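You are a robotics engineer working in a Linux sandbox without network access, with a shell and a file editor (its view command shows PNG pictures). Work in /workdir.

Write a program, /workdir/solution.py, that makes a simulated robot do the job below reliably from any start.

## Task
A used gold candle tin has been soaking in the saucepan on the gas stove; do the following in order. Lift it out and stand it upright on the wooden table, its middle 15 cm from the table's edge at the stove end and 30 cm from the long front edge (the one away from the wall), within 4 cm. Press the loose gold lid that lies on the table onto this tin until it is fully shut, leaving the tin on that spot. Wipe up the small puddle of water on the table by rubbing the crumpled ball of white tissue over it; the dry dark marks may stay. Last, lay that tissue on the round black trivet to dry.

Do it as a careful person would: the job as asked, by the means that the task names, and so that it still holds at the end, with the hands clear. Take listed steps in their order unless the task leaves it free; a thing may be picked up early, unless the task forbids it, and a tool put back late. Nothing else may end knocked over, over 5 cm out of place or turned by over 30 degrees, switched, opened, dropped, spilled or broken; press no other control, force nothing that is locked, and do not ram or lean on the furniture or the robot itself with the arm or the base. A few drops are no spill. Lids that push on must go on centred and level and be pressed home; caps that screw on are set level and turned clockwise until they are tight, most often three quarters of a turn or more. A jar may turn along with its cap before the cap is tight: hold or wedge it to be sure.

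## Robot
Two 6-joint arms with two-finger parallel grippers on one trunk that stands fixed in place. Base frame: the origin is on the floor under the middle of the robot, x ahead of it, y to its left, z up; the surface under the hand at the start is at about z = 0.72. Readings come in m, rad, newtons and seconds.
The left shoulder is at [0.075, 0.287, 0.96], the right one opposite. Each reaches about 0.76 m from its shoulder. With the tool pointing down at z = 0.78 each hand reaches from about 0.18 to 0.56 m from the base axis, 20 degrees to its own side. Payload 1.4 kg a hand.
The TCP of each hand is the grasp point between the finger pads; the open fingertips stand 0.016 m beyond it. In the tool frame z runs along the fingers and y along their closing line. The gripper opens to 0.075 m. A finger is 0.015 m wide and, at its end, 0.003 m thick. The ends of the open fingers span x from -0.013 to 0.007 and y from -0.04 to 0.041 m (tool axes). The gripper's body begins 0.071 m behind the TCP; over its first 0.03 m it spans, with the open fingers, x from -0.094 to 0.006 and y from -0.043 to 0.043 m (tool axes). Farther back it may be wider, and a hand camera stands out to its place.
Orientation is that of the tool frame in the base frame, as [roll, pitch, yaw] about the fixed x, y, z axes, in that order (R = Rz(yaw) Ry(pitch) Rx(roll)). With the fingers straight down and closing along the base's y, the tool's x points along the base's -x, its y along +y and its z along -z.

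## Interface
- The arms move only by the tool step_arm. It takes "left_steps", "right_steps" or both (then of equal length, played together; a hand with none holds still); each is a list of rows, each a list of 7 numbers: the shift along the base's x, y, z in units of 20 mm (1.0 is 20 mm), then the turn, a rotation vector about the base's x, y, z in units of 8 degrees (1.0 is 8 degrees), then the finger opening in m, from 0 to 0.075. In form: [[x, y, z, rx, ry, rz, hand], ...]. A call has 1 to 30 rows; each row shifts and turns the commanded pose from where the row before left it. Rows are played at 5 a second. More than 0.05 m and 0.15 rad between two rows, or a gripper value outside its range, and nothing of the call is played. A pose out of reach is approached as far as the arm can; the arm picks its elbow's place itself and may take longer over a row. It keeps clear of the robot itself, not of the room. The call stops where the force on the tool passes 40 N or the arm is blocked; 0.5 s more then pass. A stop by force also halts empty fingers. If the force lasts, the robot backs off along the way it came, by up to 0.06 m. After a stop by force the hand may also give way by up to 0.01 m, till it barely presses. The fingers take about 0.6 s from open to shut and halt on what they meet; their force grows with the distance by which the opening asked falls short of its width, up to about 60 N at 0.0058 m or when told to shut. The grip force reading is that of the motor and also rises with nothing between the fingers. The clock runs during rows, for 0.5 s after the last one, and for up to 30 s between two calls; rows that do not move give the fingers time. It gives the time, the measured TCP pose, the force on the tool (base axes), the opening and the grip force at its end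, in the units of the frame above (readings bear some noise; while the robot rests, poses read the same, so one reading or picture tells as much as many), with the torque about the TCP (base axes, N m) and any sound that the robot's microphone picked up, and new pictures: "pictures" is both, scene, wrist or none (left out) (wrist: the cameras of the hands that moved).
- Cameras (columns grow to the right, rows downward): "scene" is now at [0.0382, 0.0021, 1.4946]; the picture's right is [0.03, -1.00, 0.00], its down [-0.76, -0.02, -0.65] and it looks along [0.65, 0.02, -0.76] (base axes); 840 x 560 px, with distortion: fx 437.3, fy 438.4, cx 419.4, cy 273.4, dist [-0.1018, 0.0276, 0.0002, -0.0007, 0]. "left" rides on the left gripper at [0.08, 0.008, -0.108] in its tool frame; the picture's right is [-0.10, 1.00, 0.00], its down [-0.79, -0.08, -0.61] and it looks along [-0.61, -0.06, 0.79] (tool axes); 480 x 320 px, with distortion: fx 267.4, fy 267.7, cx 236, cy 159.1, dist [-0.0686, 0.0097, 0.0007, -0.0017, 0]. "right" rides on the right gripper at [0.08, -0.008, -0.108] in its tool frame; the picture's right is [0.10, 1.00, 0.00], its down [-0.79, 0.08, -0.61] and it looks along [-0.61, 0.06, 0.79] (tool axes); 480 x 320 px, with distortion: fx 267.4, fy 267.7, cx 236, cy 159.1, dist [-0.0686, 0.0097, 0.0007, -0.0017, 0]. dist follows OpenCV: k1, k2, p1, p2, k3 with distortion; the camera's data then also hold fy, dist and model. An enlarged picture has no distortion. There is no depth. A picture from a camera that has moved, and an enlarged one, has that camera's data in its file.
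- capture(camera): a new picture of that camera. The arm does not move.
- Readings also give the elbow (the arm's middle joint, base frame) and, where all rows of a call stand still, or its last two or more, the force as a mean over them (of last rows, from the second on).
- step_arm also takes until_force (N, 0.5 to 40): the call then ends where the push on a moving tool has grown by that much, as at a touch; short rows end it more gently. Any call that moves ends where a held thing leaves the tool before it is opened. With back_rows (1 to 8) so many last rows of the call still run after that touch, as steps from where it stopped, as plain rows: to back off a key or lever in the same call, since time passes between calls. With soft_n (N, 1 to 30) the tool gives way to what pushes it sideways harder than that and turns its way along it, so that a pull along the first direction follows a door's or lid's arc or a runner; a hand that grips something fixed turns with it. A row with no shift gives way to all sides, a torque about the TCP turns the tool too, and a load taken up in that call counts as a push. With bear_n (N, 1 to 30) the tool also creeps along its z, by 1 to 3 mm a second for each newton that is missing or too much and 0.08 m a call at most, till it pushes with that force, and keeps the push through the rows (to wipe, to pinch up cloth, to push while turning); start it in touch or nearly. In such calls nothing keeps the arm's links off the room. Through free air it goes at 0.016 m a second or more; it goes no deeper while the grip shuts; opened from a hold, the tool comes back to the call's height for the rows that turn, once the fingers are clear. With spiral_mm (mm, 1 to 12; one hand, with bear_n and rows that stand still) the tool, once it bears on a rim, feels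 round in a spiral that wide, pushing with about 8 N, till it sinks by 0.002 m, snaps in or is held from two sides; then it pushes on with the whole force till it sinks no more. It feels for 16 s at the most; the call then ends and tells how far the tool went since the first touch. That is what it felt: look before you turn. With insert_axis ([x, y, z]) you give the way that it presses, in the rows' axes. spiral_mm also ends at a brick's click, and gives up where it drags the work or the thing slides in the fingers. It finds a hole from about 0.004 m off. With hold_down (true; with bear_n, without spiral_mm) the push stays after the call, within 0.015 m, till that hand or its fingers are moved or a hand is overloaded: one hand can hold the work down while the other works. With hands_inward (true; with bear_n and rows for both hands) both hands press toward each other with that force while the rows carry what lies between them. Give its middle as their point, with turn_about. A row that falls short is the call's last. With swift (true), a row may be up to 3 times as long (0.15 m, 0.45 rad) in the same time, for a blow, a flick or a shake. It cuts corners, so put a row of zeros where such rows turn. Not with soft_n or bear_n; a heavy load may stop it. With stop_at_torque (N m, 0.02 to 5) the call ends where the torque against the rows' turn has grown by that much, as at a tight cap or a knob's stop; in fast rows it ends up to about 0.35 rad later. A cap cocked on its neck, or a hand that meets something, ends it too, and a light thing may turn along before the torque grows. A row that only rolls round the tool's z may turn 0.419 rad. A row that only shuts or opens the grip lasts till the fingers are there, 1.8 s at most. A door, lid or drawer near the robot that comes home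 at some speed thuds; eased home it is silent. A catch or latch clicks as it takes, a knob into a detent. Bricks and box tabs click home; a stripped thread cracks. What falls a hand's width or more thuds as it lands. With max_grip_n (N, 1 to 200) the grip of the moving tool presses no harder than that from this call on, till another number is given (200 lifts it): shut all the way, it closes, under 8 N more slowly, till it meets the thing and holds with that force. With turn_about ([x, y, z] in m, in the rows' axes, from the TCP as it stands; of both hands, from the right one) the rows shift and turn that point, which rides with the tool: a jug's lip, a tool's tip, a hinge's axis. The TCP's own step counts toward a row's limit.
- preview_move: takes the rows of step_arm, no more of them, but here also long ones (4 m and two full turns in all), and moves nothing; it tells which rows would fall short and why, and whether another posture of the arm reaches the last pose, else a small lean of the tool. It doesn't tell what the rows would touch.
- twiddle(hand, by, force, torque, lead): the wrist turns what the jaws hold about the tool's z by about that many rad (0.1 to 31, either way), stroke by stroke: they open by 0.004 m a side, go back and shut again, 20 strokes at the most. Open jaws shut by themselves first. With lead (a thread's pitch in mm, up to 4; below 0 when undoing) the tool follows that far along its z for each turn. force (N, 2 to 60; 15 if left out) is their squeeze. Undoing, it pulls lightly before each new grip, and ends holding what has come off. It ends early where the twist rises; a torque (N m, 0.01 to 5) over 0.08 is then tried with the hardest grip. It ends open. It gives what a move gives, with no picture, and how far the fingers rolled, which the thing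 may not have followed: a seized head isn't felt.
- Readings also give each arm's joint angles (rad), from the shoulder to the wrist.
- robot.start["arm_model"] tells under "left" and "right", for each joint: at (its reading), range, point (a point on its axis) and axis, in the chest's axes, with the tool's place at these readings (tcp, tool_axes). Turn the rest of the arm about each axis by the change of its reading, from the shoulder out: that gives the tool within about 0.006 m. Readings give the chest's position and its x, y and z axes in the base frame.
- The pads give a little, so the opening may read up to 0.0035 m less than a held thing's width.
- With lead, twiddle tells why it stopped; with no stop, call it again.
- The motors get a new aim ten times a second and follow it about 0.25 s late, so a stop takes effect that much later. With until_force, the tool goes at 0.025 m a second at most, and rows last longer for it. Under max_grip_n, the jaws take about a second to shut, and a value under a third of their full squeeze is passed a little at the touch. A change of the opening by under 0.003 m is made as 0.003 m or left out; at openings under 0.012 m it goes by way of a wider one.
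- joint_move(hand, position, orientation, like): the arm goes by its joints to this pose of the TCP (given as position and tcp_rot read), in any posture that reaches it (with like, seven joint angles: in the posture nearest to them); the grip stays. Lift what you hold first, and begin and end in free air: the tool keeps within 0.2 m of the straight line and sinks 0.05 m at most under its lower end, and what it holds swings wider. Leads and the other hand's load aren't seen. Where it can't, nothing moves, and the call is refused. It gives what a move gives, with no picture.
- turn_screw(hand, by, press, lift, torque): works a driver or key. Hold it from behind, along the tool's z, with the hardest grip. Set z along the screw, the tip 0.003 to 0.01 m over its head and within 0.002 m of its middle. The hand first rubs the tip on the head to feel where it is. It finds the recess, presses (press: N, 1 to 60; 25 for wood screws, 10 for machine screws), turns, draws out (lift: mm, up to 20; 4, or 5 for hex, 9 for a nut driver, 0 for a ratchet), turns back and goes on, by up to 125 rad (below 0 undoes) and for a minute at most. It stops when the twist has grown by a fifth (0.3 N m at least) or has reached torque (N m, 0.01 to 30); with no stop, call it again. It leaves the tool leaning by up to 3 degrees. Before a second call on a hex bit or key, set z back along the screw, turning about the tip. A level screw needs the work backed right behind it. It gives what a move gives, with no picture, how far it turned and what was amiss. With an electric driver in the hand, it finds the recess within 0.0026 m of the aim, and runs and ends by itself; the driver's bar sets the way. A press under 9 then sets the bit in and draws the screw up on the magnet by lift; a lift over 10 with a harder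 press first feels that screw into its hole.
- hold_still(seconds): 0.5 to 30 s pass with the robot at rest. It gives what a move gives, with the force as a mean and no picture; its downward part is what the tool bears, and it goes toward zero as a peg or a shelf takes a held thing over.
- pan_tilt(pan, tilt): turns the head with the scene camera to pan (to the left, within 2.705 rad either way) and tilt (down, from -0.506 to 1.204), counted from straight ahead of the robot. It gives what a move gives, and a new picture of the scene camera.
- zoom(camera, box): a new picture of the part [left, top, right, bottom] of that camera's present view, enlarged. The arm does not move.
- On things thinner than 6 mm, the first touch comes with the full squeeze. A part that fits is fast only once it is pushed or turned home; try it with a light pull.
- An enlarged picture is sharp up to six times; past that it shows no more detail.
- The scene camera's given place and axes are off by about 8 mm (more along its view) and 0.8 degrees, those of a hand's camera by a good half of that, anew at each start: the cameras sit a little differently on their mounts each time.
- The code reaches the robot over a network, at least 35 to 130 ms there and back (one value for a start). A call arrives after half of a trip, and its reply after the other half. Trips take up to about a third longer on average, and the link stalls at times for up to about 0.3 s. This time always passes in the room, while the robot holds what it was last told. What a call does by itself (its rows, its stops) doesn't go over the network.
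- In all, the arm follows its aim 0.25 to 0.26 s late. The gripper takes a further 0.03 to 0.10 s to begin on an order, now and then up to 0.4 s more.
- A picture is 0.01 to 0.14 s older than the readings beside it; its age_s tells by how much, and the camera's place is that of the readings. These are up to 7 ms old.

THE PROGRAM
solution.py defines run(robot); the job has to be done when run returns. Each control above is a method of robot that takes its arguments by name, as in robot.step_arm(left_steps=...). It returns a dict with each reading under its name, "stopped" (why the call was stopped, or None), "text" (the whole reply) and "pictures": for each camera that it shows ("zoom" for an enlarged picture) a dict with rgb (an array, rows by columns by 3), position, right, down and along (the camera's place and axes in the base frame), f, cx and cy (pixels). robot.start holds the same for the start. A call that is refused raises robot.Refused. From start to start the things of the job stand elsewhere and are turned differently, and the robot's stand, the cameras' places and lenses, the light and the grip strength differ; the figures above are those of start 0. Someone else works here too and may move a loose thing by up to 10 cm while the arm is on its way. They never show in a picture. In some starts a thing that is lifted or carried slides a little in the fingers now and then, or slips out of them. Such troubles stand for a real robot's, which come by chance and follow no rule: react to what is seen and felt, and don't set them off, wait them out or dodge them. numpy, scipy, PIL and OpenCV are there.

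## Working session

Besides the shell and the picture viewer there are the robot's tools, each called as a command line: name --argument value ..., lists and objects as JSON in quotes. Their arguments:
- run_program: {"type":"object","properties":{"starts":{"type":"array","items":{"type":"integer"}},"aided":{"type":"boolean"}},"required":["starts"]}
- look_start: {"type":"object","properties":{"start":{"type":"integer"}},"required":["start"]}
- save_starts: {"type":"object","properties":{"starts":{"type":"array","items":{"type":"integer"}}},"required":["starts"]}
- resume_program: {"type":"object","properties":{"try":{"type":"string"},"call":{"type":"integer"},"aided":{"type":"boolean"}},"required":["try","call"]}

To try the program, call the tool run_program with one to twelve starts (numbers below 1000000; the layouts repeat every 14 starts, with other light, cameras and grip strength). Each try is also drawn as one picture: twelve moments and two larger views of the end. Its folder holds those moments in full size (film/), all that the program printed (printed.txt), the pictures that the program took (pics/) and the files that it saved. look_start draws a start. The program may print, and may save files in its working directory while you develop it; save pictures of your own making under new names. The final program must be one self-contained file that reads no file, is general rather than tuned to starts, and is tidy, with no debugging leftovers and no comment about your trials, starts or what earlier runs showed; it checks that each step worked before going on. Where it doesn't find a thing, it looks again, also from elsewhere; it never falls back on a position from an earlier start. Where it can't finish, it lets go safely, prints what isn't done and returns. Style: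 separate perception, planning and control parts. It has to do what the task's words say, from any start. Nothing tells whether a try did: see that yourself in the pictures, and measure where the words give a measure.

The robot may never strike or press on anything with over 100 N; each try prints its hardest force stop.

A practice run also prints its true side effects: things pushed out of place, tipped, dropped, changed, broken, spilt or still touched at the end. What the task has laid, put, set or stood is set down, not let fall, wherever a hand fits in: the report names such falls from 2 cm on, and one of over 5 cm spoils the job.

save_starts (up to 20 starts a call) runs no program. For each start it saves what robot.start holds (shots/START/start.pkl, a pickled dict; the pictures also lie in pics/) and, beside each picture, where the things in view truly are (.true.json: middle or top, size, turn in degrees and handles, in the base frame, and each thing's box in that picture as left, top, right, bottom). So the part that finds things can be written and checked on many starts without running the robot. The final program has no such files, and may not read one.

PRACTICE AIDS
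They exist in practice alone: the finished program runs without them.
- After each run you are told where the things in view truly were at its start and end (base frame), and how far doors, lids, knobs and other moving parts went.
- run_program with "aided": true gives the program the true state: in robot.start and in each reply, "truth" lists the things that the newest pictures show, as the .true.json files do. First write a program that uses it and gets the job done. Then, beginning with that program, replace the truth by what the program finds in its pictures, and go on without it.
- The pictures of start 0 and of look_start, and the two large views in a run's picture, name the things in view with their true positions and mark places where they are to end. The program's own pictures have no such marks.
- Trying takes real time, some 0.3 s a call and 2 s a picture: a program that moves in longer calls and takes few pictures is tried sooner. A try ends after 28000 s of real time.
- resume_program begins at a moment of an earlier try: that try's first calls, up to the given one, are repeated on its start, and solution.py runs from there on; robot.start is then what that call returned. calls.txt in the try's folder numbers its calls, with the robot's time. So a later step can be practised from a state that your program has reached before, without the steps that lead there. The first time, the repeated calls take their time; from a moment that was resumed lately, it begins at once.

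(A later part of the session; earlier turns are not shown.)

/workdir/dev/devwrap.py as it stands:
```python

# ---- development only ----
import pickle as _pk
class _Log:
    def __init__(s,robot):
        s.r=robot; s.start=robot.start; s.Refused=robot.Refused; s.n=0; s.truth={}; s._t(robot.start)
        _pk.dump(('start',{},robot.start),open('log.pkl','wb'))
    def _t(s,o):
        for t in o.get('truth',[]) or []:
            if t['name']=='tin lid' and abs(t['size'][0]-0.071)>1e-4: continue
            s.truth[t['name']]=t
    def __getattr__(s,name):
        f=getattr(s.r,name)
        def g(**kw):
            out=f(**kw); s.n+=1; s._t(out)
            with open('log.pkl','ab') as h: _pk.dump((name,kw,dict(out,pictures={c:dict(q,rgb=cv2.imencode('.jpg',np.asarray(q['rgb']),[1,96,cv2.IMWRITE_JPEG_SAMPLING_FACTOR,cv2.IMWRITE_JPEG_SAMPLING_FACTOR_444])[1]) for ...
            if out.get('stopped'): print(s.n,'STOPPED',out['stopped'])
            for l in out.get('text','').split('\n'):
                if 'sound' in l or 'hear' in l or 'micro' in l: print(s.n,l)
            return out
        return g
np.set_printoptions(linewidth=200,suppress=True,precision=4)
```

```bash
cd /workdir; ls; ls src dev; wc -l src/*; cat dev/lid.sh dev/mk.sh dev/final.sh
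```

```text
__pycache__
dev
pics
runs
shots
solution.py
src
src_bak1
src_old
start0
dev:
a.png
b.png
base.py
both.py
crop.py
devwrap.py
e1.py
e10.py
e10a.py
e11.py
e2.py
e3.py
e4.py
e5.py
e6.py
e7.py
e8.py
e9.py
final.sh
fl.py
j1.py
j2.py
j3.py
j4.py
j5.py
j6.py
j7.py
j8.py
jl.py
kin.py
lid.sh
m0.png
m1.png
m2.png
m3.png
mk.sh
mont.py
pk.py
pl.py
rs.py
show.py
summ.py
sv.py
t.py
t10.py
t11.py
t12.py
t13.py
t14.py
t15.py
t2.py
t3.py
t4.py
t5.py
t6.py
t7.py
t8.py
t9.py
t_plan.py
util.py
wbase.py
wet.py

src:
a_head.py
b_view.py
c_scene.py
d_kin.py
e_ctl.py
f_job.py
  109 src/a_head.py
  249 src/b_view.py
  338 src/c_scene.py
  209 src/d_kin.py
  197 src/e_ctl.py
  455 src/f_job.py
 1557 total
#!/bin/bash
cd /workdir; dev/mk.sh j1; sed -i 's/^STOP_AFTER_LID=False/STOP_AFTER_LID=True/; s/^            print(f"Not done: {name}")/            name.startswith(("the tin", "the lid")) and print(f"Not done: {name}")/' solution.py
#!/bin/bash
cd /workdir; cat src/[a-f]_*.py dev/devwrap.py dev/$1.py > solution.py; python3 -m py_compile solution.py
#!/bin/bash
cd /workdir; cat src/[a-f]_*.py | grep -v -e 'note(' -e 'probe(' -e 'tissue_truth(' -e STOP_AFTER_LID > solution.py; python3 -m py_compile solution.py
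```

```bash
cd /workdir; cat src/a_head.py src/b_view.py
```

```text
"""Lift a candle tin out of a saucepan, lid it, wipe up a puddle and lay the tissue on the trivet.

Parts: geometry, perception (pictures -> places), planning (places -> hand poses),
control (hand poses -> motor rows) and the job, which ties them together.
Lengths are in metres, angles in radians, places in the robot's base frame.
"""
from collections import Counter
from contextlib import suppress
from dataclasses import dataclass
from itertools import product
from typing import Callable

import cv2
import numpy as np
from scipy import ndimage
from scipy.spatial import KDTree
from scipy.spatial.transform import Rotation

TABLE_Z = 0.72
TIN_RADIUS, TIN_HEIGHT = 0.034, 0.054
RIM_RADIUS = 0.033
LID_RADIUS, LID_HEIGHT = 0.0355, 0.012
PAN_RADIUS, PAN_FLOOR_Z, PAN_RIM_Z = 0.090, 0.748, 0.829
HANDLE_END, HANDLE_HALF_WIDTH = 0.24, 0.014
TRIVET_RADIUS, TRIVET_HEIGHT = 0.09, 0.018
TISSUE_Z = TABLE_Z + 0.01
TISSUE_LEAD = 0.03  # how far the middle of the pinched tissue lies ahead of the fingertips
WIPED_RADIUS = 0.13  # how far from the puddle's middle the rubbing may spread water
SPOT_FROM_END, SPOT_FROM_FRONT = 0.15, 0.30
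EDGING = 0.009  # how far inside the table's white edge its wood seems to end
# Colours as (tint, tolerance); see tints().
WOOD_TINT = (0.0, 0.0, -0.1), (0.10, 0.20, 0.6)
LID_TINT = (0.19, 0.39, 0.10), (0.085, 0.18, 0.4)
WATER_TINT = (0.10, 0.33, -0.02), (0.08, 0.17, 0.25)
OPEN = 0.075
TIP = np.array([0.007, 0.0, 0.016])  # the fingertips' corner on the camera's side, tool frame
UP = np.array([0.0, 0.0, 1.0])


class Setback(Exception):
    """A step did not work out; the job looks again and decides what to do next."""


# ----------------------------------------------------------------------------------------------
# Geometry
# ----------------------------------------------------------------------------------------------

def unit(v):
    return v / np.linalg.norm(v, axis=-1, keepdims=True)


def turn(rotvec):
    return Rotation.from_rotvec(rotvec).as_matrix()


def rotvec(matrix):
    return Rotation.from_matrix(matrix).as_rotvec()


def angle_between(a, b):
    return float(np.arctan2(np.linalg.norm(np.cross(a, b)), a @ b))


def align(a, b):
    """The least rotation that takes direction a to direction b."""
    axis = np.cross(a, b)
    size = np.linalg.norm(axis)
    return np.eye(3) if size < 1e-9 else turn(axis / size * angle_between(a, b))


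def at_height(point, z):
    return np.array([point[0], point[1], z])


def flat_distance(a, b):
    return float(np.hypot(a[0] - b[0], a[1] - b[1]))


def heading(yaw):
    return np.array([np.cos(yaw), np.sin(yaw), 0.0])


def tool_axes(yaw, tilt):
    """Fingers that close level and lean by tilt from straight down toward the heading yaw."""
    return turn(UP * yaw) @ turn([0.0, -tilt, 0.0]) @ np.diag([-1.0, 1.0, -1.0])


@dataclass
class Ring:
    """A circle in space; support is the share of its outline that a picture showed."""
    centre: np.ndarray
    normal: np.ndarray
    radius: float
    support: float = 0.0

    def spokes(self, count):
        t = np.linspace(0, 2 * np.pi, count, endpoint=False)
        return np.c_[np.cos(t), np.sin(t), 0 * t] @ align(UP, self.normal).T

    def points(self, count):
        return self.centre + self.radius * self.spokes(count)

    def in_tool(self, place, axes):
        return Ring((self.centre - place) @ axes, self.normal @ axes, self.radius, self.support)

    def in_base(self, place, axes):
        return Ring(place + axes @ self.centre, axes @ self.normal, self.radius, self.support)


# ----------------------------------------------------------------------------------------------
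# Perception
# ----------------------------------------------------------------------------------------------

class View:
    """A picture with its lens and the camera's place (axes: rows right, down, along)."""

    def __init__(self, picture, position=None, axes=None):
        self.rgb = np.asarray(picture["rgb"], np.float32)
        self.size = np.array(self.rgb.shape[1::-1])
        self.position = np.array(picture["position"] if position is None else position, float)
        if axes is None:
            axes = Rotation.from_matrix([picture["right"], picture["down"], picture["along"]]).as_matrix()
        self.axes = axes
        self.focal = np.array([picture["f"], picture.get("fy", picture["f"])], float)
        self.middle = np.array([picture["cx"], picture["cy"]], float)
        self.dist = np.array(picture.get("dist", np.zeros(5)), float)

    def project(self, points):
        local = (np.asarray(points) - self.position) @ self.axes.T
        x, y = np.moveaxis(local[..., :2] / np.maximum(local[..., 2:], 1e-3), -1, 0)
        if self.dist.any():
            k1, k2, p1, p2, k3 = self.dist
            r2 = np.minimum(x * x + y * y, 2.0)
            gain = 1 + r2 * (k1 + r2 * (k2 + r2 * k3))
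            x, y = (x * gain + 2 * p1 * x * y + p2 * (r2 + 2 * x * x),
                    y * gain + 2 * p2 * x * y + p1 * (r2 + 2 * y * y))
        return np.stack([x, y], -1) * self.focal + self.middle

    def rays(self, pixels):
        pixels = np.asarray(pixels, float)
        flat = ((pixels - self.middle) / self.focal).reshape(-1, 1, 2)
        flat = cv2.undistortPoints(flat, np.eye(3), self.dist).reshape(pixels.shape)
        return unit(np.concatenate([flat, np.ones(flat.shape[:-1] + (1,))], -1) @ self.axes)

    def on_level(self, pixels, z):
        rays = self.rays(pixels)
        return self.position + rays * (z - self.position[2]) / rays[..., 2:]

    def inside(self, pixels, margin=0):
        return np.all((pixels >= margin) & (pixels <= self.size - 1 - margin), axis=-1)

    def pixel_size(self, point):
        return float((point - self.position) @ self.axes[2]) / self.focal[0]

    def box_around(self, points, margin=0.0):
        """A zoom box of the picture's own shape that holds the points."""
        pixels = self.project(points)
        low, high = pixels.min(0), pixels.max(0)
        share = np.clip(((high - low) * (1 + margin) / self.size).max(), 1 / 6, 1.0)
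        span = share * self.size
        corner = np.clip((low + high - span) / 2, 0, self.size - span)
        return [int(v) for v in np.r_[corner, corner + span]]


def blur(image, sigma):
    return cv2.GaussianBlur(image, (0, 0), sigma)


def sample(image, pixels):
    return ndimage.map_coordinates(image, [pixels[..., 1], pixels[..., 0]], order=1, mode="nearest")


def derivative(image, du, dv):
    return cv2.Sobel(image.astype(np.float32), cv2.CV_32F, du, dv, scale=1 / 8 if du + dv == 1 else 1 / 4)


class StepEdges:
    """Answers where a quantity falls off in a given direction, as at the border of a bright patch."""

    def __init__(self, image, contrast, sigma=1.2):
        smooth = blur(image / contrast, sigma) * sigma * np.sqrt(2 * np.pi)
        self.maps = [-derivative(smooth, 1, 0), -derivative(smooth, 0, 1)]

    @staticmethod
    def weights(normals):
        return [normals[..., 0], normals[..., 1]]


class LineEdges:
    """Answers where a thin bright line runs across a given direction."""

    def __init__(self, image, contrast, sigma):
        smooth = blur(image / contrast, sigma) * 2 * sigma ** 2
        uu, uv, vv = (-derivative(smooth, *order) for order in ((2, 0), (1, 1), (0, 2)))
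        self.maps = [uu, uv, vv]

    @staticmethod
    def weights(normals):
        u, v = normals[..., 0], normals[..., 1]
        return [u * u, 2 * u * v, v * v]


def outline(view, ring, count):
    """The ring's pixels and, at each, the direction that points out of the ring."""
    pixels = view.project(ring.points(count))
    along = np.roll(pixels, -1, 0) - np.roll(pixels, 1, 0)
    normals = unit(np.c_[along[:, 1], -along[:, 0]] + 1e-9)
    return pixels, normals * np.sign(np.sum(normals * (pixels - pixels.mean(0))))


def leaned(normal, a, b):
    return align(UP, normal) @ unit(np.array([a, b, 1.0]))


def ring_candidates(view, edges, guess, across, along, lean, keep=6):
    """The best places for the ring on a grid across and along the line of sight."""
    sight = unit(guess.centre - view.position)
    side = unit(np.cross(sight, view.axes[1]))
    distance = np.linalg.norm(guess.centre - view.position)
    step = max(guess.radius / 18, 2 * view.pixel_size(guess.centre))
    spread = 2 * int(np.ceil(0.7 * step / view.pixel_size(guess.centre))) + 1
    directions = np.array([heading(a)[:2] for a in np.arange(16) * np.pi / 8])
    votes = np.array([cv2.dilate(np.clip(sum(float(w) * m for w, m in zip(edges.weights(d), edges.maps)), 0, 1),
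                                 np.ones((spread, spread), np.uint8)) for d in directions])
    votes = np.pad(votes, ((0, 0), (1, 1), (1, 1)))

    def span(limit, pitch):
        return np.linspace(-limit, limit, 2 * int(round(limit / pitch)) + 1) if limit > pitch / 2 else [0.0]

    a, b, c = (g.reshape(-1, 1) for g in np.meshgrid(
        span(across, step), span(across, step), span(along, step * distance / guess.radius)))
    centres = guess.centre + a * side + b * np.cross(sight, side) + c * sight
    found = []
    for tip in span(lean, 0.07):
        ring = Ring(guess.centre, turn(side * tip) @ guess.normal, guess.radius)
        bins = np.argmax(outline(view, ring, 48)[1] @ directions.T, axis=1)
        pixels = view.project(centres[:, None] + ring.radius * ring.spokes(48))
        u, v = np.moveaxis(np.clip(np.rint(pixels) + 1, 0, view.size + 1).astype(int), -1, 0)
        scores = votes[bins, v, u].mean(1)
        found += [Ring(centres[i], ring.normal, ring.radius, scores[i]) for i in np.argsort(-scores)[:200]]
    best = []
    for ring in sorted(found, key=lambda r: -r.support):
        if len(best) < keep and all(np.linalg.norm(np.cross(ring.centre - r.centre, sight)) > 1.5 * step for r in best):
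            best.append(ring)
    return best, spread


def refine_ring(view, edges, ring, guess, along, lean, window):
    """Pulls the ring onto the nearest edges; the guess holds what the picture leaves open."""
    count = 120
    sight = unit(guess.centre - view.position)

    def shifted(x):
        return Ring(ring.centre + x[:3], leaned(ring.normal, x[3], x[4]), ring.radius)

    def residuals(trial):
        return np.r_[np.sum((view.project(trial.points(count)) - targets) * normals, axis=1),
                     (trial.normal - guess.normal) / max(lean, 1e-3),
                     (trial.centre - guess.centre) @ sight / max(along, 1e-4)]

    for reach in (window, 0.6 * window + 1, 3.0, 2.0):
        pixels, normals = outline(view, ring, count)
        offsets = np.linspace(-reach, reach, 2 * int(4 * reach) + 1)
        probes = pixels[:, None] + offsets[:, None] * normals[:, None]
        answer = sum(w[:, None] * sample(m, probes) for w, m in zip(edges.weights(normals), edges.maps))
        peak = answer.argmax(1)
        strength = np.clip(answer.max(1), 0, 1) * view.inside(pixels, 3) * (peak > 0) * (peak < len(offsets) - 1)
        targets = pixels + offsets[peak, None] * normals
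        start = residuals(ring)
        slopes = np.array([residuals(shifted(x)) - start for x in np.eye(5) * 1e-4]).T / 1e-4
        misses = start
        for scale in reach * np.array([1.0, 0.6, 0.4, 0.25, 0.25]):
            weights = np.r_[strength / (1 + (misses[:count] / scale) ** 2), np.ones(4)]
            x = -np.linalg.solve(slopes.T * weights @ slopes + np.eye(5), slopes.T * weights @ start)
            misses = start + slopes @ x
        ring = shifted(x)
        ring.support = float(np.mean(strength * np.exp(-0.5 * misses[:count] ** 2)))
    return ring


def fit_ring(view, edges, guess, across, along, lean):
    """The ring of the guess's size that the picture supports best, within the given limits of the guess."""
    candidates, spread = ring_candidates(view, edges, guess, across, along, lean)
    rings = [refine_ring(view, edges, ring, guess, along, lean, spread) for ring in candidates]
    rings.append(refine_ring(view, edges, guess, guess, along, lean, 4))
    return max(rings, key=lambda ring: ring.support - 0.03 * np.linalg.norm(ring.centre - guess.centre) / across)


def tints(rgb):
    """Greenness, blueness and lightness as logarithms, all zero for the wood in this camera's colour cast."""
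    r, g, b = np.moveaxis(blur(rgb, 0.8) + 6, -1, 0)
    tint = np.log(np.dstack([g / r, b / r, r + g + b]))
    wood = (r > 66) & (r < 255) & (g < 0.88 * r) & (g > 0.6 * r) & (b < 0.75 * g) & (b > 0.3 * r)
    return tint - (np.median(tint[wood], 0) if wood.mean() > 0.02 else np.log([0.72, 0.45, 380.0])).astype(np.float32)


def lid_edges(view, _place):
    """The lid's top is much paler than the wood, which its side mirrors."""
    return StepEdges(np.clip(tints(view.rgb) @ [1.0, 0.5, 0.0], -0.1, 0.55), 0.22)


def rim_edges(view, place):
    """The tin's rolled rim shows as a thin bright line."""
    brightness = np.log(view.rgb[..., :2].mean(-1) + 25)
    return LineEdges(brightness, 0.10, float(np.clip(0.0004 / view.pixel_size(place), 1.0, 2.2)))


@dataclass
class Kind:
    """A round thing that is known by the ring on its top.

    It is gripped sink below that ring, with the part of the pads that lies lead beyond the TCP.
    """
    name: str
    edges: Callable
    radius: float
    width: float
    height: float
    sink: float
    lead: float


OPEN_TIN = Kind("tin", rim_edges, RIM_RADIUS, 2 * TIN_RADIUS, TIN_HEIGHT, 0.013, 0.004)
LID = Kind("lid", lid_edges, LID_RADIUS, 2 * LID_RADIUS, LID_HEIGHT, 0.002, 0.011)
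LIDDED_TIN = Kind("lidded tin", lid_edges, LID_RADIUS, 2 * LID_RADIUS, TIN_HEIGHT + 0.002, 0.008, 0.004)


def camera_from_fingertips(view, gap):
    """The hand camera's true place in the tool frame, from the open fingertips seen against the wood.

    The view is in tool axes. Returns None unless both tips show cleanly.
    """
    pitch = 0.0001
    xs, ys = np.arange(0.020, -0.016, -pitch), np.arange(-0.06, 0.06, pitch)
    grid = np.stack(np.broadcast_arrays(xs[:, None], ys[None, :], TIP[2]), -1)
    warmth = sample(blur(view.rgb[..., 0] - 0.6 * view.rgb[..., 2], 1.0), view.project(grid))
    apexes, faces = [], []
    for sign in (-1, 1):
        near = (sign * ys > gap / 2 - 0.013) & (sign * ys < gap / 2 + 0.02)
        patch, across = warmth[:, near][:, ::sign], ys[near][::sign]
        dark, bright = np.percentile(patch[-60:], 15), np.median(patch[:120])
        labels, _ = ndimage.label(ndimage.binary_opening(patch < (dark + bright) / 2, iterations=2))
        sizes = np.bincount(labels[-20:].ravel(), minlength=2)
        finger = labels == 1 + sizes[1:].argmax()
        top = finger.any(1).argmax()
        if bright - dark < 20 or not 5 < top < len(xs) - 100:
            return None
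        inner = across[finger[top + 30:top + 90].argmax(1)]
        if np.ptp(inner) > 0.002 or not 0.002 < finger[top + 25].sum() * pitch < 0.007:
            return None
        apexes.append(xs[top])
        faces.append(np.median(inner))
    if abs(apexes[0] - apexes[1]) > 0.002:
        return None
    seen = np.array([np.mean(apexes), np.mean(faces), TIP[2]])
    return TIP - (seen - view.position) * gap / (faces[1] - faces[0])
```

```bash
cd /workdir; cat src/c_scene.py
```

```text
class TopView:
    """A picture redrawn from straight above on one level, with each place's tint against the wood."""

    def __init__(self, view, middle, half_size, pitch):
        self.pitch = pitch
        steps = np.arange(-half_size, half_size, pitch)
        self.points = middle + np.stack(np.broadcast_arrays(steps[:, None], steps[None, :], 0.0), -1)
        pixels = view.project(self.points).astype(np.float32)
        self.seen = view.inside(pixels) & ((self.points - view.position) @ view.axes[2] > 0.02)
        sharp = blur(view.rgb, max(0.4 * pitch / view.pixel_size(middle), 0.3))
        rgb = cv2.remap(sharp, pixels[..., 0], pixels[..., 1], cv2.INTER_LINEAR) * self.seen[..., None]
        self.tint = tints(rgb)
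        self.wood = self.like(WOOD_TINT) > 0.5

    def like(self, colour):
        """From 0 to 1, how near each place's tint is to the colour (its tint and its tolerance)."""
        tint, tolerance = colour
        return self.seen / (1 + np.sum(((self.tint - tint) / tolerance) ** 2, -1) ** 2)

    def ring_mean(self, image, inner, outer):
        """At each place, the image's mean between the two distances from it."""
        steps = np.arange(-np.ceil(outer / self.pitch), np.ceil(outer / self.pitch) + 1) * self.pitch
        distance = np.hypot(steps[:, None], steps)
        kernel = ((distance >= inner) & (distance <= outer)).astype(np.float32)
        return cv2.filter2D(image.astype(np.float32), -1, kernel / kernel.sum(), borderType=cv2.BORDER_CONSTANT)

    def best(self, score):
        index = np.unravel_index(score.argmax(), score.shape)
        return self.points[index], float(score[index])

    def patches(self, mask, least_area, greatest_area):
        """The mask's connected parts with an area in the range."""
        labels, count = ndimage.label(mask)
        areas = np.bincount(labels.ravel(), minlength=count + 1) * self.pitch ** 2
        found = []
        for label in 1 + np.flatnonzero((areas[1:] > least_area) & (areas[1:] < greatest_area)):
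            part = ndimage.binary_fill_holes(labels == label)
            distance = cv2.distanceTransform((~part).astype(np.uint8), cv2.DIST_L2, 3) * self.pitch
            border = (distance > 0.005) & (distance < 0.012)
            found.append(Patch(self.points[part], part.sum() * self.pitch ** 2, float(self.wood[border].mean())))
        return found


@dataclass
class Patch:
    """A flat outline on a level; alone is the share of its border that is bare wood."""
    points: np.ndarray
    area: float
    alone: float

    @property
    def centre(self):
        return self.points.mean(0)

    def width(self, direction):
        return float(np.ptp(self.points @ direction))

    def share_of(self, other):
        """How much of the other patch this one covers."""
        return float(np.mean(KDTree(self.points).query(other.points)[0] < 0.001))

    def away_from(self, places, distance):
        """The part of the patch that is farther than the distance from all the places."""
        keep = KDTree(np.reshape(places, (-1, 3))).query(self.points)[0] > distance
        return Patch(self.points[keep], self.area * keep.sum() / max(len(keep), 1), self.alone)


@dataclass
class Table:
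    """The corner between the stove end and the front edge, and the ways into the top from each."""
    corner: np.ndarray
    from_end: np.ndarray
    from_front: np.ndarray

    @property
    def spot(self):
        return self.corner + SPOT_FROM_END * self.from_end + SPOT_FROM_FRONT * self.from_front

    def holds(self, points, margin=0.0):
        return np.minimum((points - self.corner) @ self.from_end, (points - self.corner) @ self.from_front) > margin


@dataclass
class Pan:
    rim: Ring
    handle: np.ndarray

    def handle_near(self, place):
        """The piece of the handle that is nearest to the place."""
        reach = np.clip((place - self.rim.centre) @ self.handle, PAN_RADIUS + 0.03, HANDLE_END)
        return Ring(self.rim.centre + reach * self.handle, UP, HANDLE_HALF_WIDTH)


def whole_top(view, z):
    return TopView(view, np.array([0.6, -0.05, z]), 0.62, 0.002)


def find_pan(view):
    """The saucepan: a bright, grey ring with a darker inside, and a strip that leads away from it."""
    top = whole_top(view, PAN_RIM_Z)
    light = top.tint[..., 2]
    rim, wall = (top.ring_mean(light, PAN_RADIUS + a, PAN_RADIUS + b) for a, b in ((-0.003, 0.003), (-0.016, -0.008)))
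    grey = top.ring_mean(top.tint[..., 1] > 0.6, PAN_RADIUS - 0.003, PAN_RADIUS + 0.003)
    outside = top.ring_mean(light, PAN_RADIUS + 0.009, PAN_RADIUS + 0.016)
    centre, score = top.best(np.minimum(rim - wall, rim - outside) * grey ** 2)
    if score < 0.12:
        return None
    ways = np.array([heading(a) for a in np.radians(np.arange(0, 360, 1.5))])[:, None]
    line = centre + ways * np.linspace(PAN_RADIUS + 0.03, HANDLE_END - 0.03, 30)[:, None]
    tint = tints(view.rgb)
    left, middle, right = (np.stack([sample(tint[..., c], view.project(line + np.cross(UP, ways) * offset))
                                     for c in range(3)], -1) for offset in (0.026, 0.0, -0.026))
    stands_out = np.minimum(np.abs(middle - left), np.abs(middle - right)) - np.abs(left - right)
    return Pan(Ring(centre, UP, PAN_RADIUS, score), ways[np.median(stands_out @ [1, 1, 0.3], 1).argmax(), 0])


def find_table(top, pan):
    """The table's straight edge that has the pan beyond it, and the longest one square to that."""
    labels, count = ndimage.label(ndimage.binary_opening(top.wood, iterations=2))
    if count == 0:
        return None
    wood = ndimage.binary_fill_holes(labels == 1 + np.bincount(labels.ravel())[1:].argmax())
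    border = top.points[wood & ~ndimage.binary_erosion(wood) & ndimage.binary_erosion(top.seen, iterations=3)]
    inner = top.points[wood][::20]

    def edge(angle):
        inward = heading(angle)
        limit = np.percentile(inner @ inward, 0.3)
        depth = border @ inward
        counts, bins = np.histogram(depth, np.arange(limit - 0.03, limit + 0.012, 0.002))
        counts = np.convolve(counts, [1, 2, 1], "same")
        on_edge = depth[np.abs(depth - bins[counts.argmax()] - 0.001) < 0.004]
        return counts.max() * top.pitch / 2, inward, on_edge.mean() if len(on_edge) else limit

    angles = np.radians(np.arange(0, 360, 0.5))
    edges = [edge(angle) for angle in angles]
    ends = [e for e in edges if 0 < e[2] - pan.rim.centre @ e[1] < 0.3]
    if not ends:
        return None
    end = max(ends, key=lambda e: e[0])
    front = max((e for e in edges if abs(e[1] @ end[1]) < 0.06), key=lambda e: e[0])
    if min(end[0], front[0]) < 0.12:
        return None
    corner = np.linalg.solve([end[1][:2], front[1][:2]], [end[2] - EDGING, front[2] - EDGING])
    return Table(at_height(corner, TABLE_Z), end[1], front[1])


def find_gold_disc(view, table):
    """A pale gold disc of the lid's size with bare wood round it; the other tins show a wall and a label."""
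    top = whole_top(view, TABLE_Z + LID_HEIGHT)
    gold = top.ring_mean(top.like(LID_TINT), 0, LID_RADIUS - 0.005)
    bare = top.ring_mean(top.like(WOOD_TINT), LID_RADIUS + 0.003, LID_RADIUS + 0.014)
    centre, score = top.best(gold * bare * table.holds(top.points))
    return centre if score > 0.35 else None


def looks_hollow(view, ring):
    """Whether the ring's inside shows a wall and a floor rather than the even colour of the lid's top."""
    top = TopView(view, ring.centre, 0.08, 0.001)
    blueness = np.sort(top.tint[np.linalg.norm(top.points - ring.centre, axis=-1) < 0.7 * ring.radius, 1])
    third = len(blueness) // 3
    return np.min(blueness[third:] - blueness[:-third]) > 0.025


def find_trivet(view, table):
    """A black ring of the trivet's size on the wood."""
    top = whole_top(view, TABLE_Z + TRIVET_HEIGHT)
    black = (top.tint[..., 2] < -0.45) & (top.tint[..., 1] > 0.35) & top.seen
    rim = top.ring_mean(black, TRIVET_RADIUS - 0.008, TRIVET_RADIUS - 0.002)
    outside = top.ring_mean(black, TRIVET_RADIUS + 0.006, TRIVET_RADIUS + 0.016)
    centre, score = top.best((rim - outside) * table.holds(top.points, 0.03))
    return Ring(centre, UP, TRIVET_RADIUS, score) if score > 0.45 else None


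def across_bars(view, trivet):
    """The level direction in which the trivet's bars follow one another."""
    top = TopView(view, trivet.centre, 0.55 * TRIVET_RADIUS, 0.001)
    slopes = np.stack(np.gradient(top.tint[..., 2]), -1).reshape(-1, 2)
    return at_height(np.linalg.eigh(slopes.T @ slopes)[1][:, -1], 0.0)


def papery(tint):
    """Where the tint is that of the tissue: white when dry, light grey when wet."""
    return (tint[..., 1] > 0.55) & (tint[..., 2] > -0.3)


def paper_patches(top, greatest_area):
    return top.patches(ndimage.binary_opening(papery(top.tint) & top.seen), 0.0002, greatest_area)


def find_tissue(top, table, trivet, near):
    """Of the small white patches that lie by themselves or on the trivet, the one nearest to a place."""
    def cost(patch):
        on_trivet = trivet is not None and flat_distance(patch.centre, trivet.centre) < TRIVET_RADIUS + 0.03
        return flat_distance(patch.centre, near) + (0.0 if on_trivet else 0.5 * (1 - patch.alone))

    balls = [patch for patch in paper_patches(top, 0.007)
             if table.holds(patch.centre, 0.01) and flat_distance(patch.centre, table.spot) < 0.55
             and all(0.012 < patch.width(heading(a)) < 0.13 for a in np.arange(4) * np.pi / 4)]
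    return min((patch for patch in balls if cost(patch) < 0.55), key=cost, default=None)


def tissue_ahead(view, expected):
    """The middle of the tissue as a low camera sees it near the expected place, or None."""
    balls = paper_patches(TopView(view, expected, 0.08, 0.001), 0.02)
    if not balls:
        return None
    rays = min(balls, key=lambda patch: flat_distance(patch.centre, expected) / patch.area).points - view.position
    sight = np.sum(rays / np.linalg.norm(rays, axis=1, keepdims=True) ** 4, 0)
    return view.position + sight * (expected[2] - view.position[2]) / sight[2]


def tissue_aside(view, fingertips, yaw):
    """How far to the left the tissue lies that trails on the table ahead of the fingertips."""
    patches = paper_patches(TopView(view, fingertips + 0.03 * heading(yaw), 0.065, 0.001), 0.02)
    points = np.vstack([fingertips] + [patch.points for patch in patches])
    aside = (points - fingertips) @ heading(yaw + np.pi / 2)
    return float(np.clip(0.4 * (aside.min() + aside.max()), -0.02, 0.02))


def find_water(top, table, least_area):
    """The wet patches: as bright as the wood round them but greyer."""
    wet = ndimage.binary_opening(top.like(WATER_TINT) > 0.5) & table.holds(top.points, 0.01)
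    return [patch for patch in top.patches(wet, least_area, 0.008) if patch.alone > 0.8]


def find_film(view, scene, middle, radius, tin):
    """The places within the radius where water still stands; wood that is merely damp keeps its colour."""
    top = TopView(view, middle, radius, 0.0005)
    blueness = top.tint[..., 1]
    wet = ndimage.binary_opening((blueness > 0.18) & (blueness < 0.5) & (top.tint[..., 2] > -0.6), iterations=2)
    points = top.points[wet & top.seen]
    keep = (np.linalg.norm(points - middle, axis=1) < radius) & scene.table.holds(points, 0.015)
    for z in np.linspace(TABLE_Z, tin.centre[2], 5):
        hidden = view.on_level(view.project(at_height(tin.centre, z)), TABLE_Z)
        keep &= np.linalg.norm(points - hidden, axis=1) > tin.radius + 0.01
    return Patch(points[keep], keep.sum() * top.pitch ** 2, 1.0)


def find_clutter(top, table):
    """The places on the table where something other than bare wood or water shows."""
    covered = ndimage.binary_opening(top.seen & ~top.wood & (top.like(WATER_TINT) < 0.2), iterations=3)
    return top.points[::3, ::3][(covered & table.holds(top.points, 0.015))[::3, ::3]]


@dataclass
class Scene:
    """One picture of the whole work place and the large things in it."""
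    view: View
    top: TopView
    table: Table
    pan: Pan
    trivet: Ring


class Lookout:
    """The scene camera. What one head pose does not show is looked for from the next."""

    HEAD_POSES = (-0.1, 1.0), (0.15, 1.05), (-0.35, 0.9)

    def __init__(self, link):
        self.link = link
        self.scene = None

    def survey(self, pan, tilt):
        view = View(self.link.call("pan_tilt", pan=pan, tilt=tilt)["pictures"]["scene"])
        top = whole_top(view, TABLE_Z)
        saucepan = find_pan(view) or (self.scene and self.scene.pan)
        table = self.scene.table if self.scene else saucepan and find_table(top, saucepan)
        if table:
            self.scene = Scene(view, top, table, saucepan, find_trivet(view, table))
        return bool(table)

    def find(self, what, finder):
        for pose in self.HEAD_POSES:
            found = self.survey(*pose) and finder()
            if found:
                return found
        raise Setback(f"{what} is nowhere to be seen")

    def enlarge(self, centre, radius):
        box = self.scene.view.box_around(Ring(centre, UP, radius).points(8))
        return View(self.link.call("zoom", camera="scene", box=box)["pictures"]["zoom"])

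    def first_ring(self, guesses):
        """The kind and ring of the first (kinds, place, doubt) that an enlarged picture bears out, or None."""
        for kinds, place, doubt in guesses:
            view = self.enlarge(place, doubt + 0.05)
            for kind in kinds:
                ring = fit_ring(view, kind.edges(view, place), Ring(place, UP, kind.radius), doubt, 0.025, 0.08)
                ring.centre = view.on_level(view.project(ring.centre), place[2])
                note("  guess", kind.name, place, doubt, ring.centre, round(ring.support, 2), looks_hollow(view, ring))
                if ring.support > 0.5 and looks_hollow(view, ring) == (kind is OPEN_TIN):
                    return kind, ring
        return None

    def search_round(self, places, kinds):
        """Guesses that cover the table as far round the places as a thing may have strayed."""
        shifts = sorted(product((-0.11, 0.0, 0.11), repeat=2), key=np.linalg.norm)
        tiles = [at_height(place[:2] + shift, TABLE_Z + kinds[0].height) for shift in shifts for place in places]
        return [(kinds, tile, 0.06) for tile in tiles if self.scene.table.holds(tile, -0.06)]

    def tin(self, last_known, may_be_lidded):
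        """The tin's kind and ring, in the pan or on the table near where it was last known to be."""
        def guesses():
            in_pan = [OPEN_TIN], at_height(self.scene.pan.rim.centre, PAN_FLOOR_Z + TIN_HEIGHT), 0.055
            on_table = self.search_round(last_known, [LIDDED_TIN, OPEN_TIN] if may_be_lidded else [OPEN_TIN])
            return on_table[:1] + [in_pan] + on_table[1:] + self.search_round([in_pan[1]], [OPEN_TIN])
        return self.find("the tin", lambda: self.first_ring(guesses()))

    def lid(self, last_known):
        def guesses():
            place = find_gold_disc(self.scene.view, self.scene.table)
            return ([] if place is None else [([LID], place, 0.025)]) + self.search_round(last_known, [LID])
        return self.find("the lid", lambda: self.first_ring(guesses()))[1]

    def tissue(self, near):
        def finder():
            table, trivet = self.scene.table, self.scene.trivet
            rough = find_tissue(whole_top(self.scene.view, TISSUE_Z), table, trivet, near)
            return rough and find_tissue(TopView(self.enlarge(rough.centre, 0.08), rough.centre, 0.16, 0.001),
                                         table, trivet, rough.centre)
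        return self.find("the tissue", finder)

    def puddle(self):
        return self.find("the puddle", lambda: max(find_water(self.scene.top, self.scene.table, 0.0003),
                                                   key=lambda patch: patch.area, default=None))

    def trivet(self):
        """The trivet's ring and the direction across its bars."""
        ring = self.find("the trivet", lambda: self.scene.trivet)
        return ring, across_bars(self.enlarge(ring.centre, TRIVET_RADIUS), ring)

    def film(self, middle, tin):
        """What water still stands round the place."""
        return find_film(self.enlarge(middle, WIPED_RADIUS), self.scene, middle, WIPED_RADIUS, tin)
```

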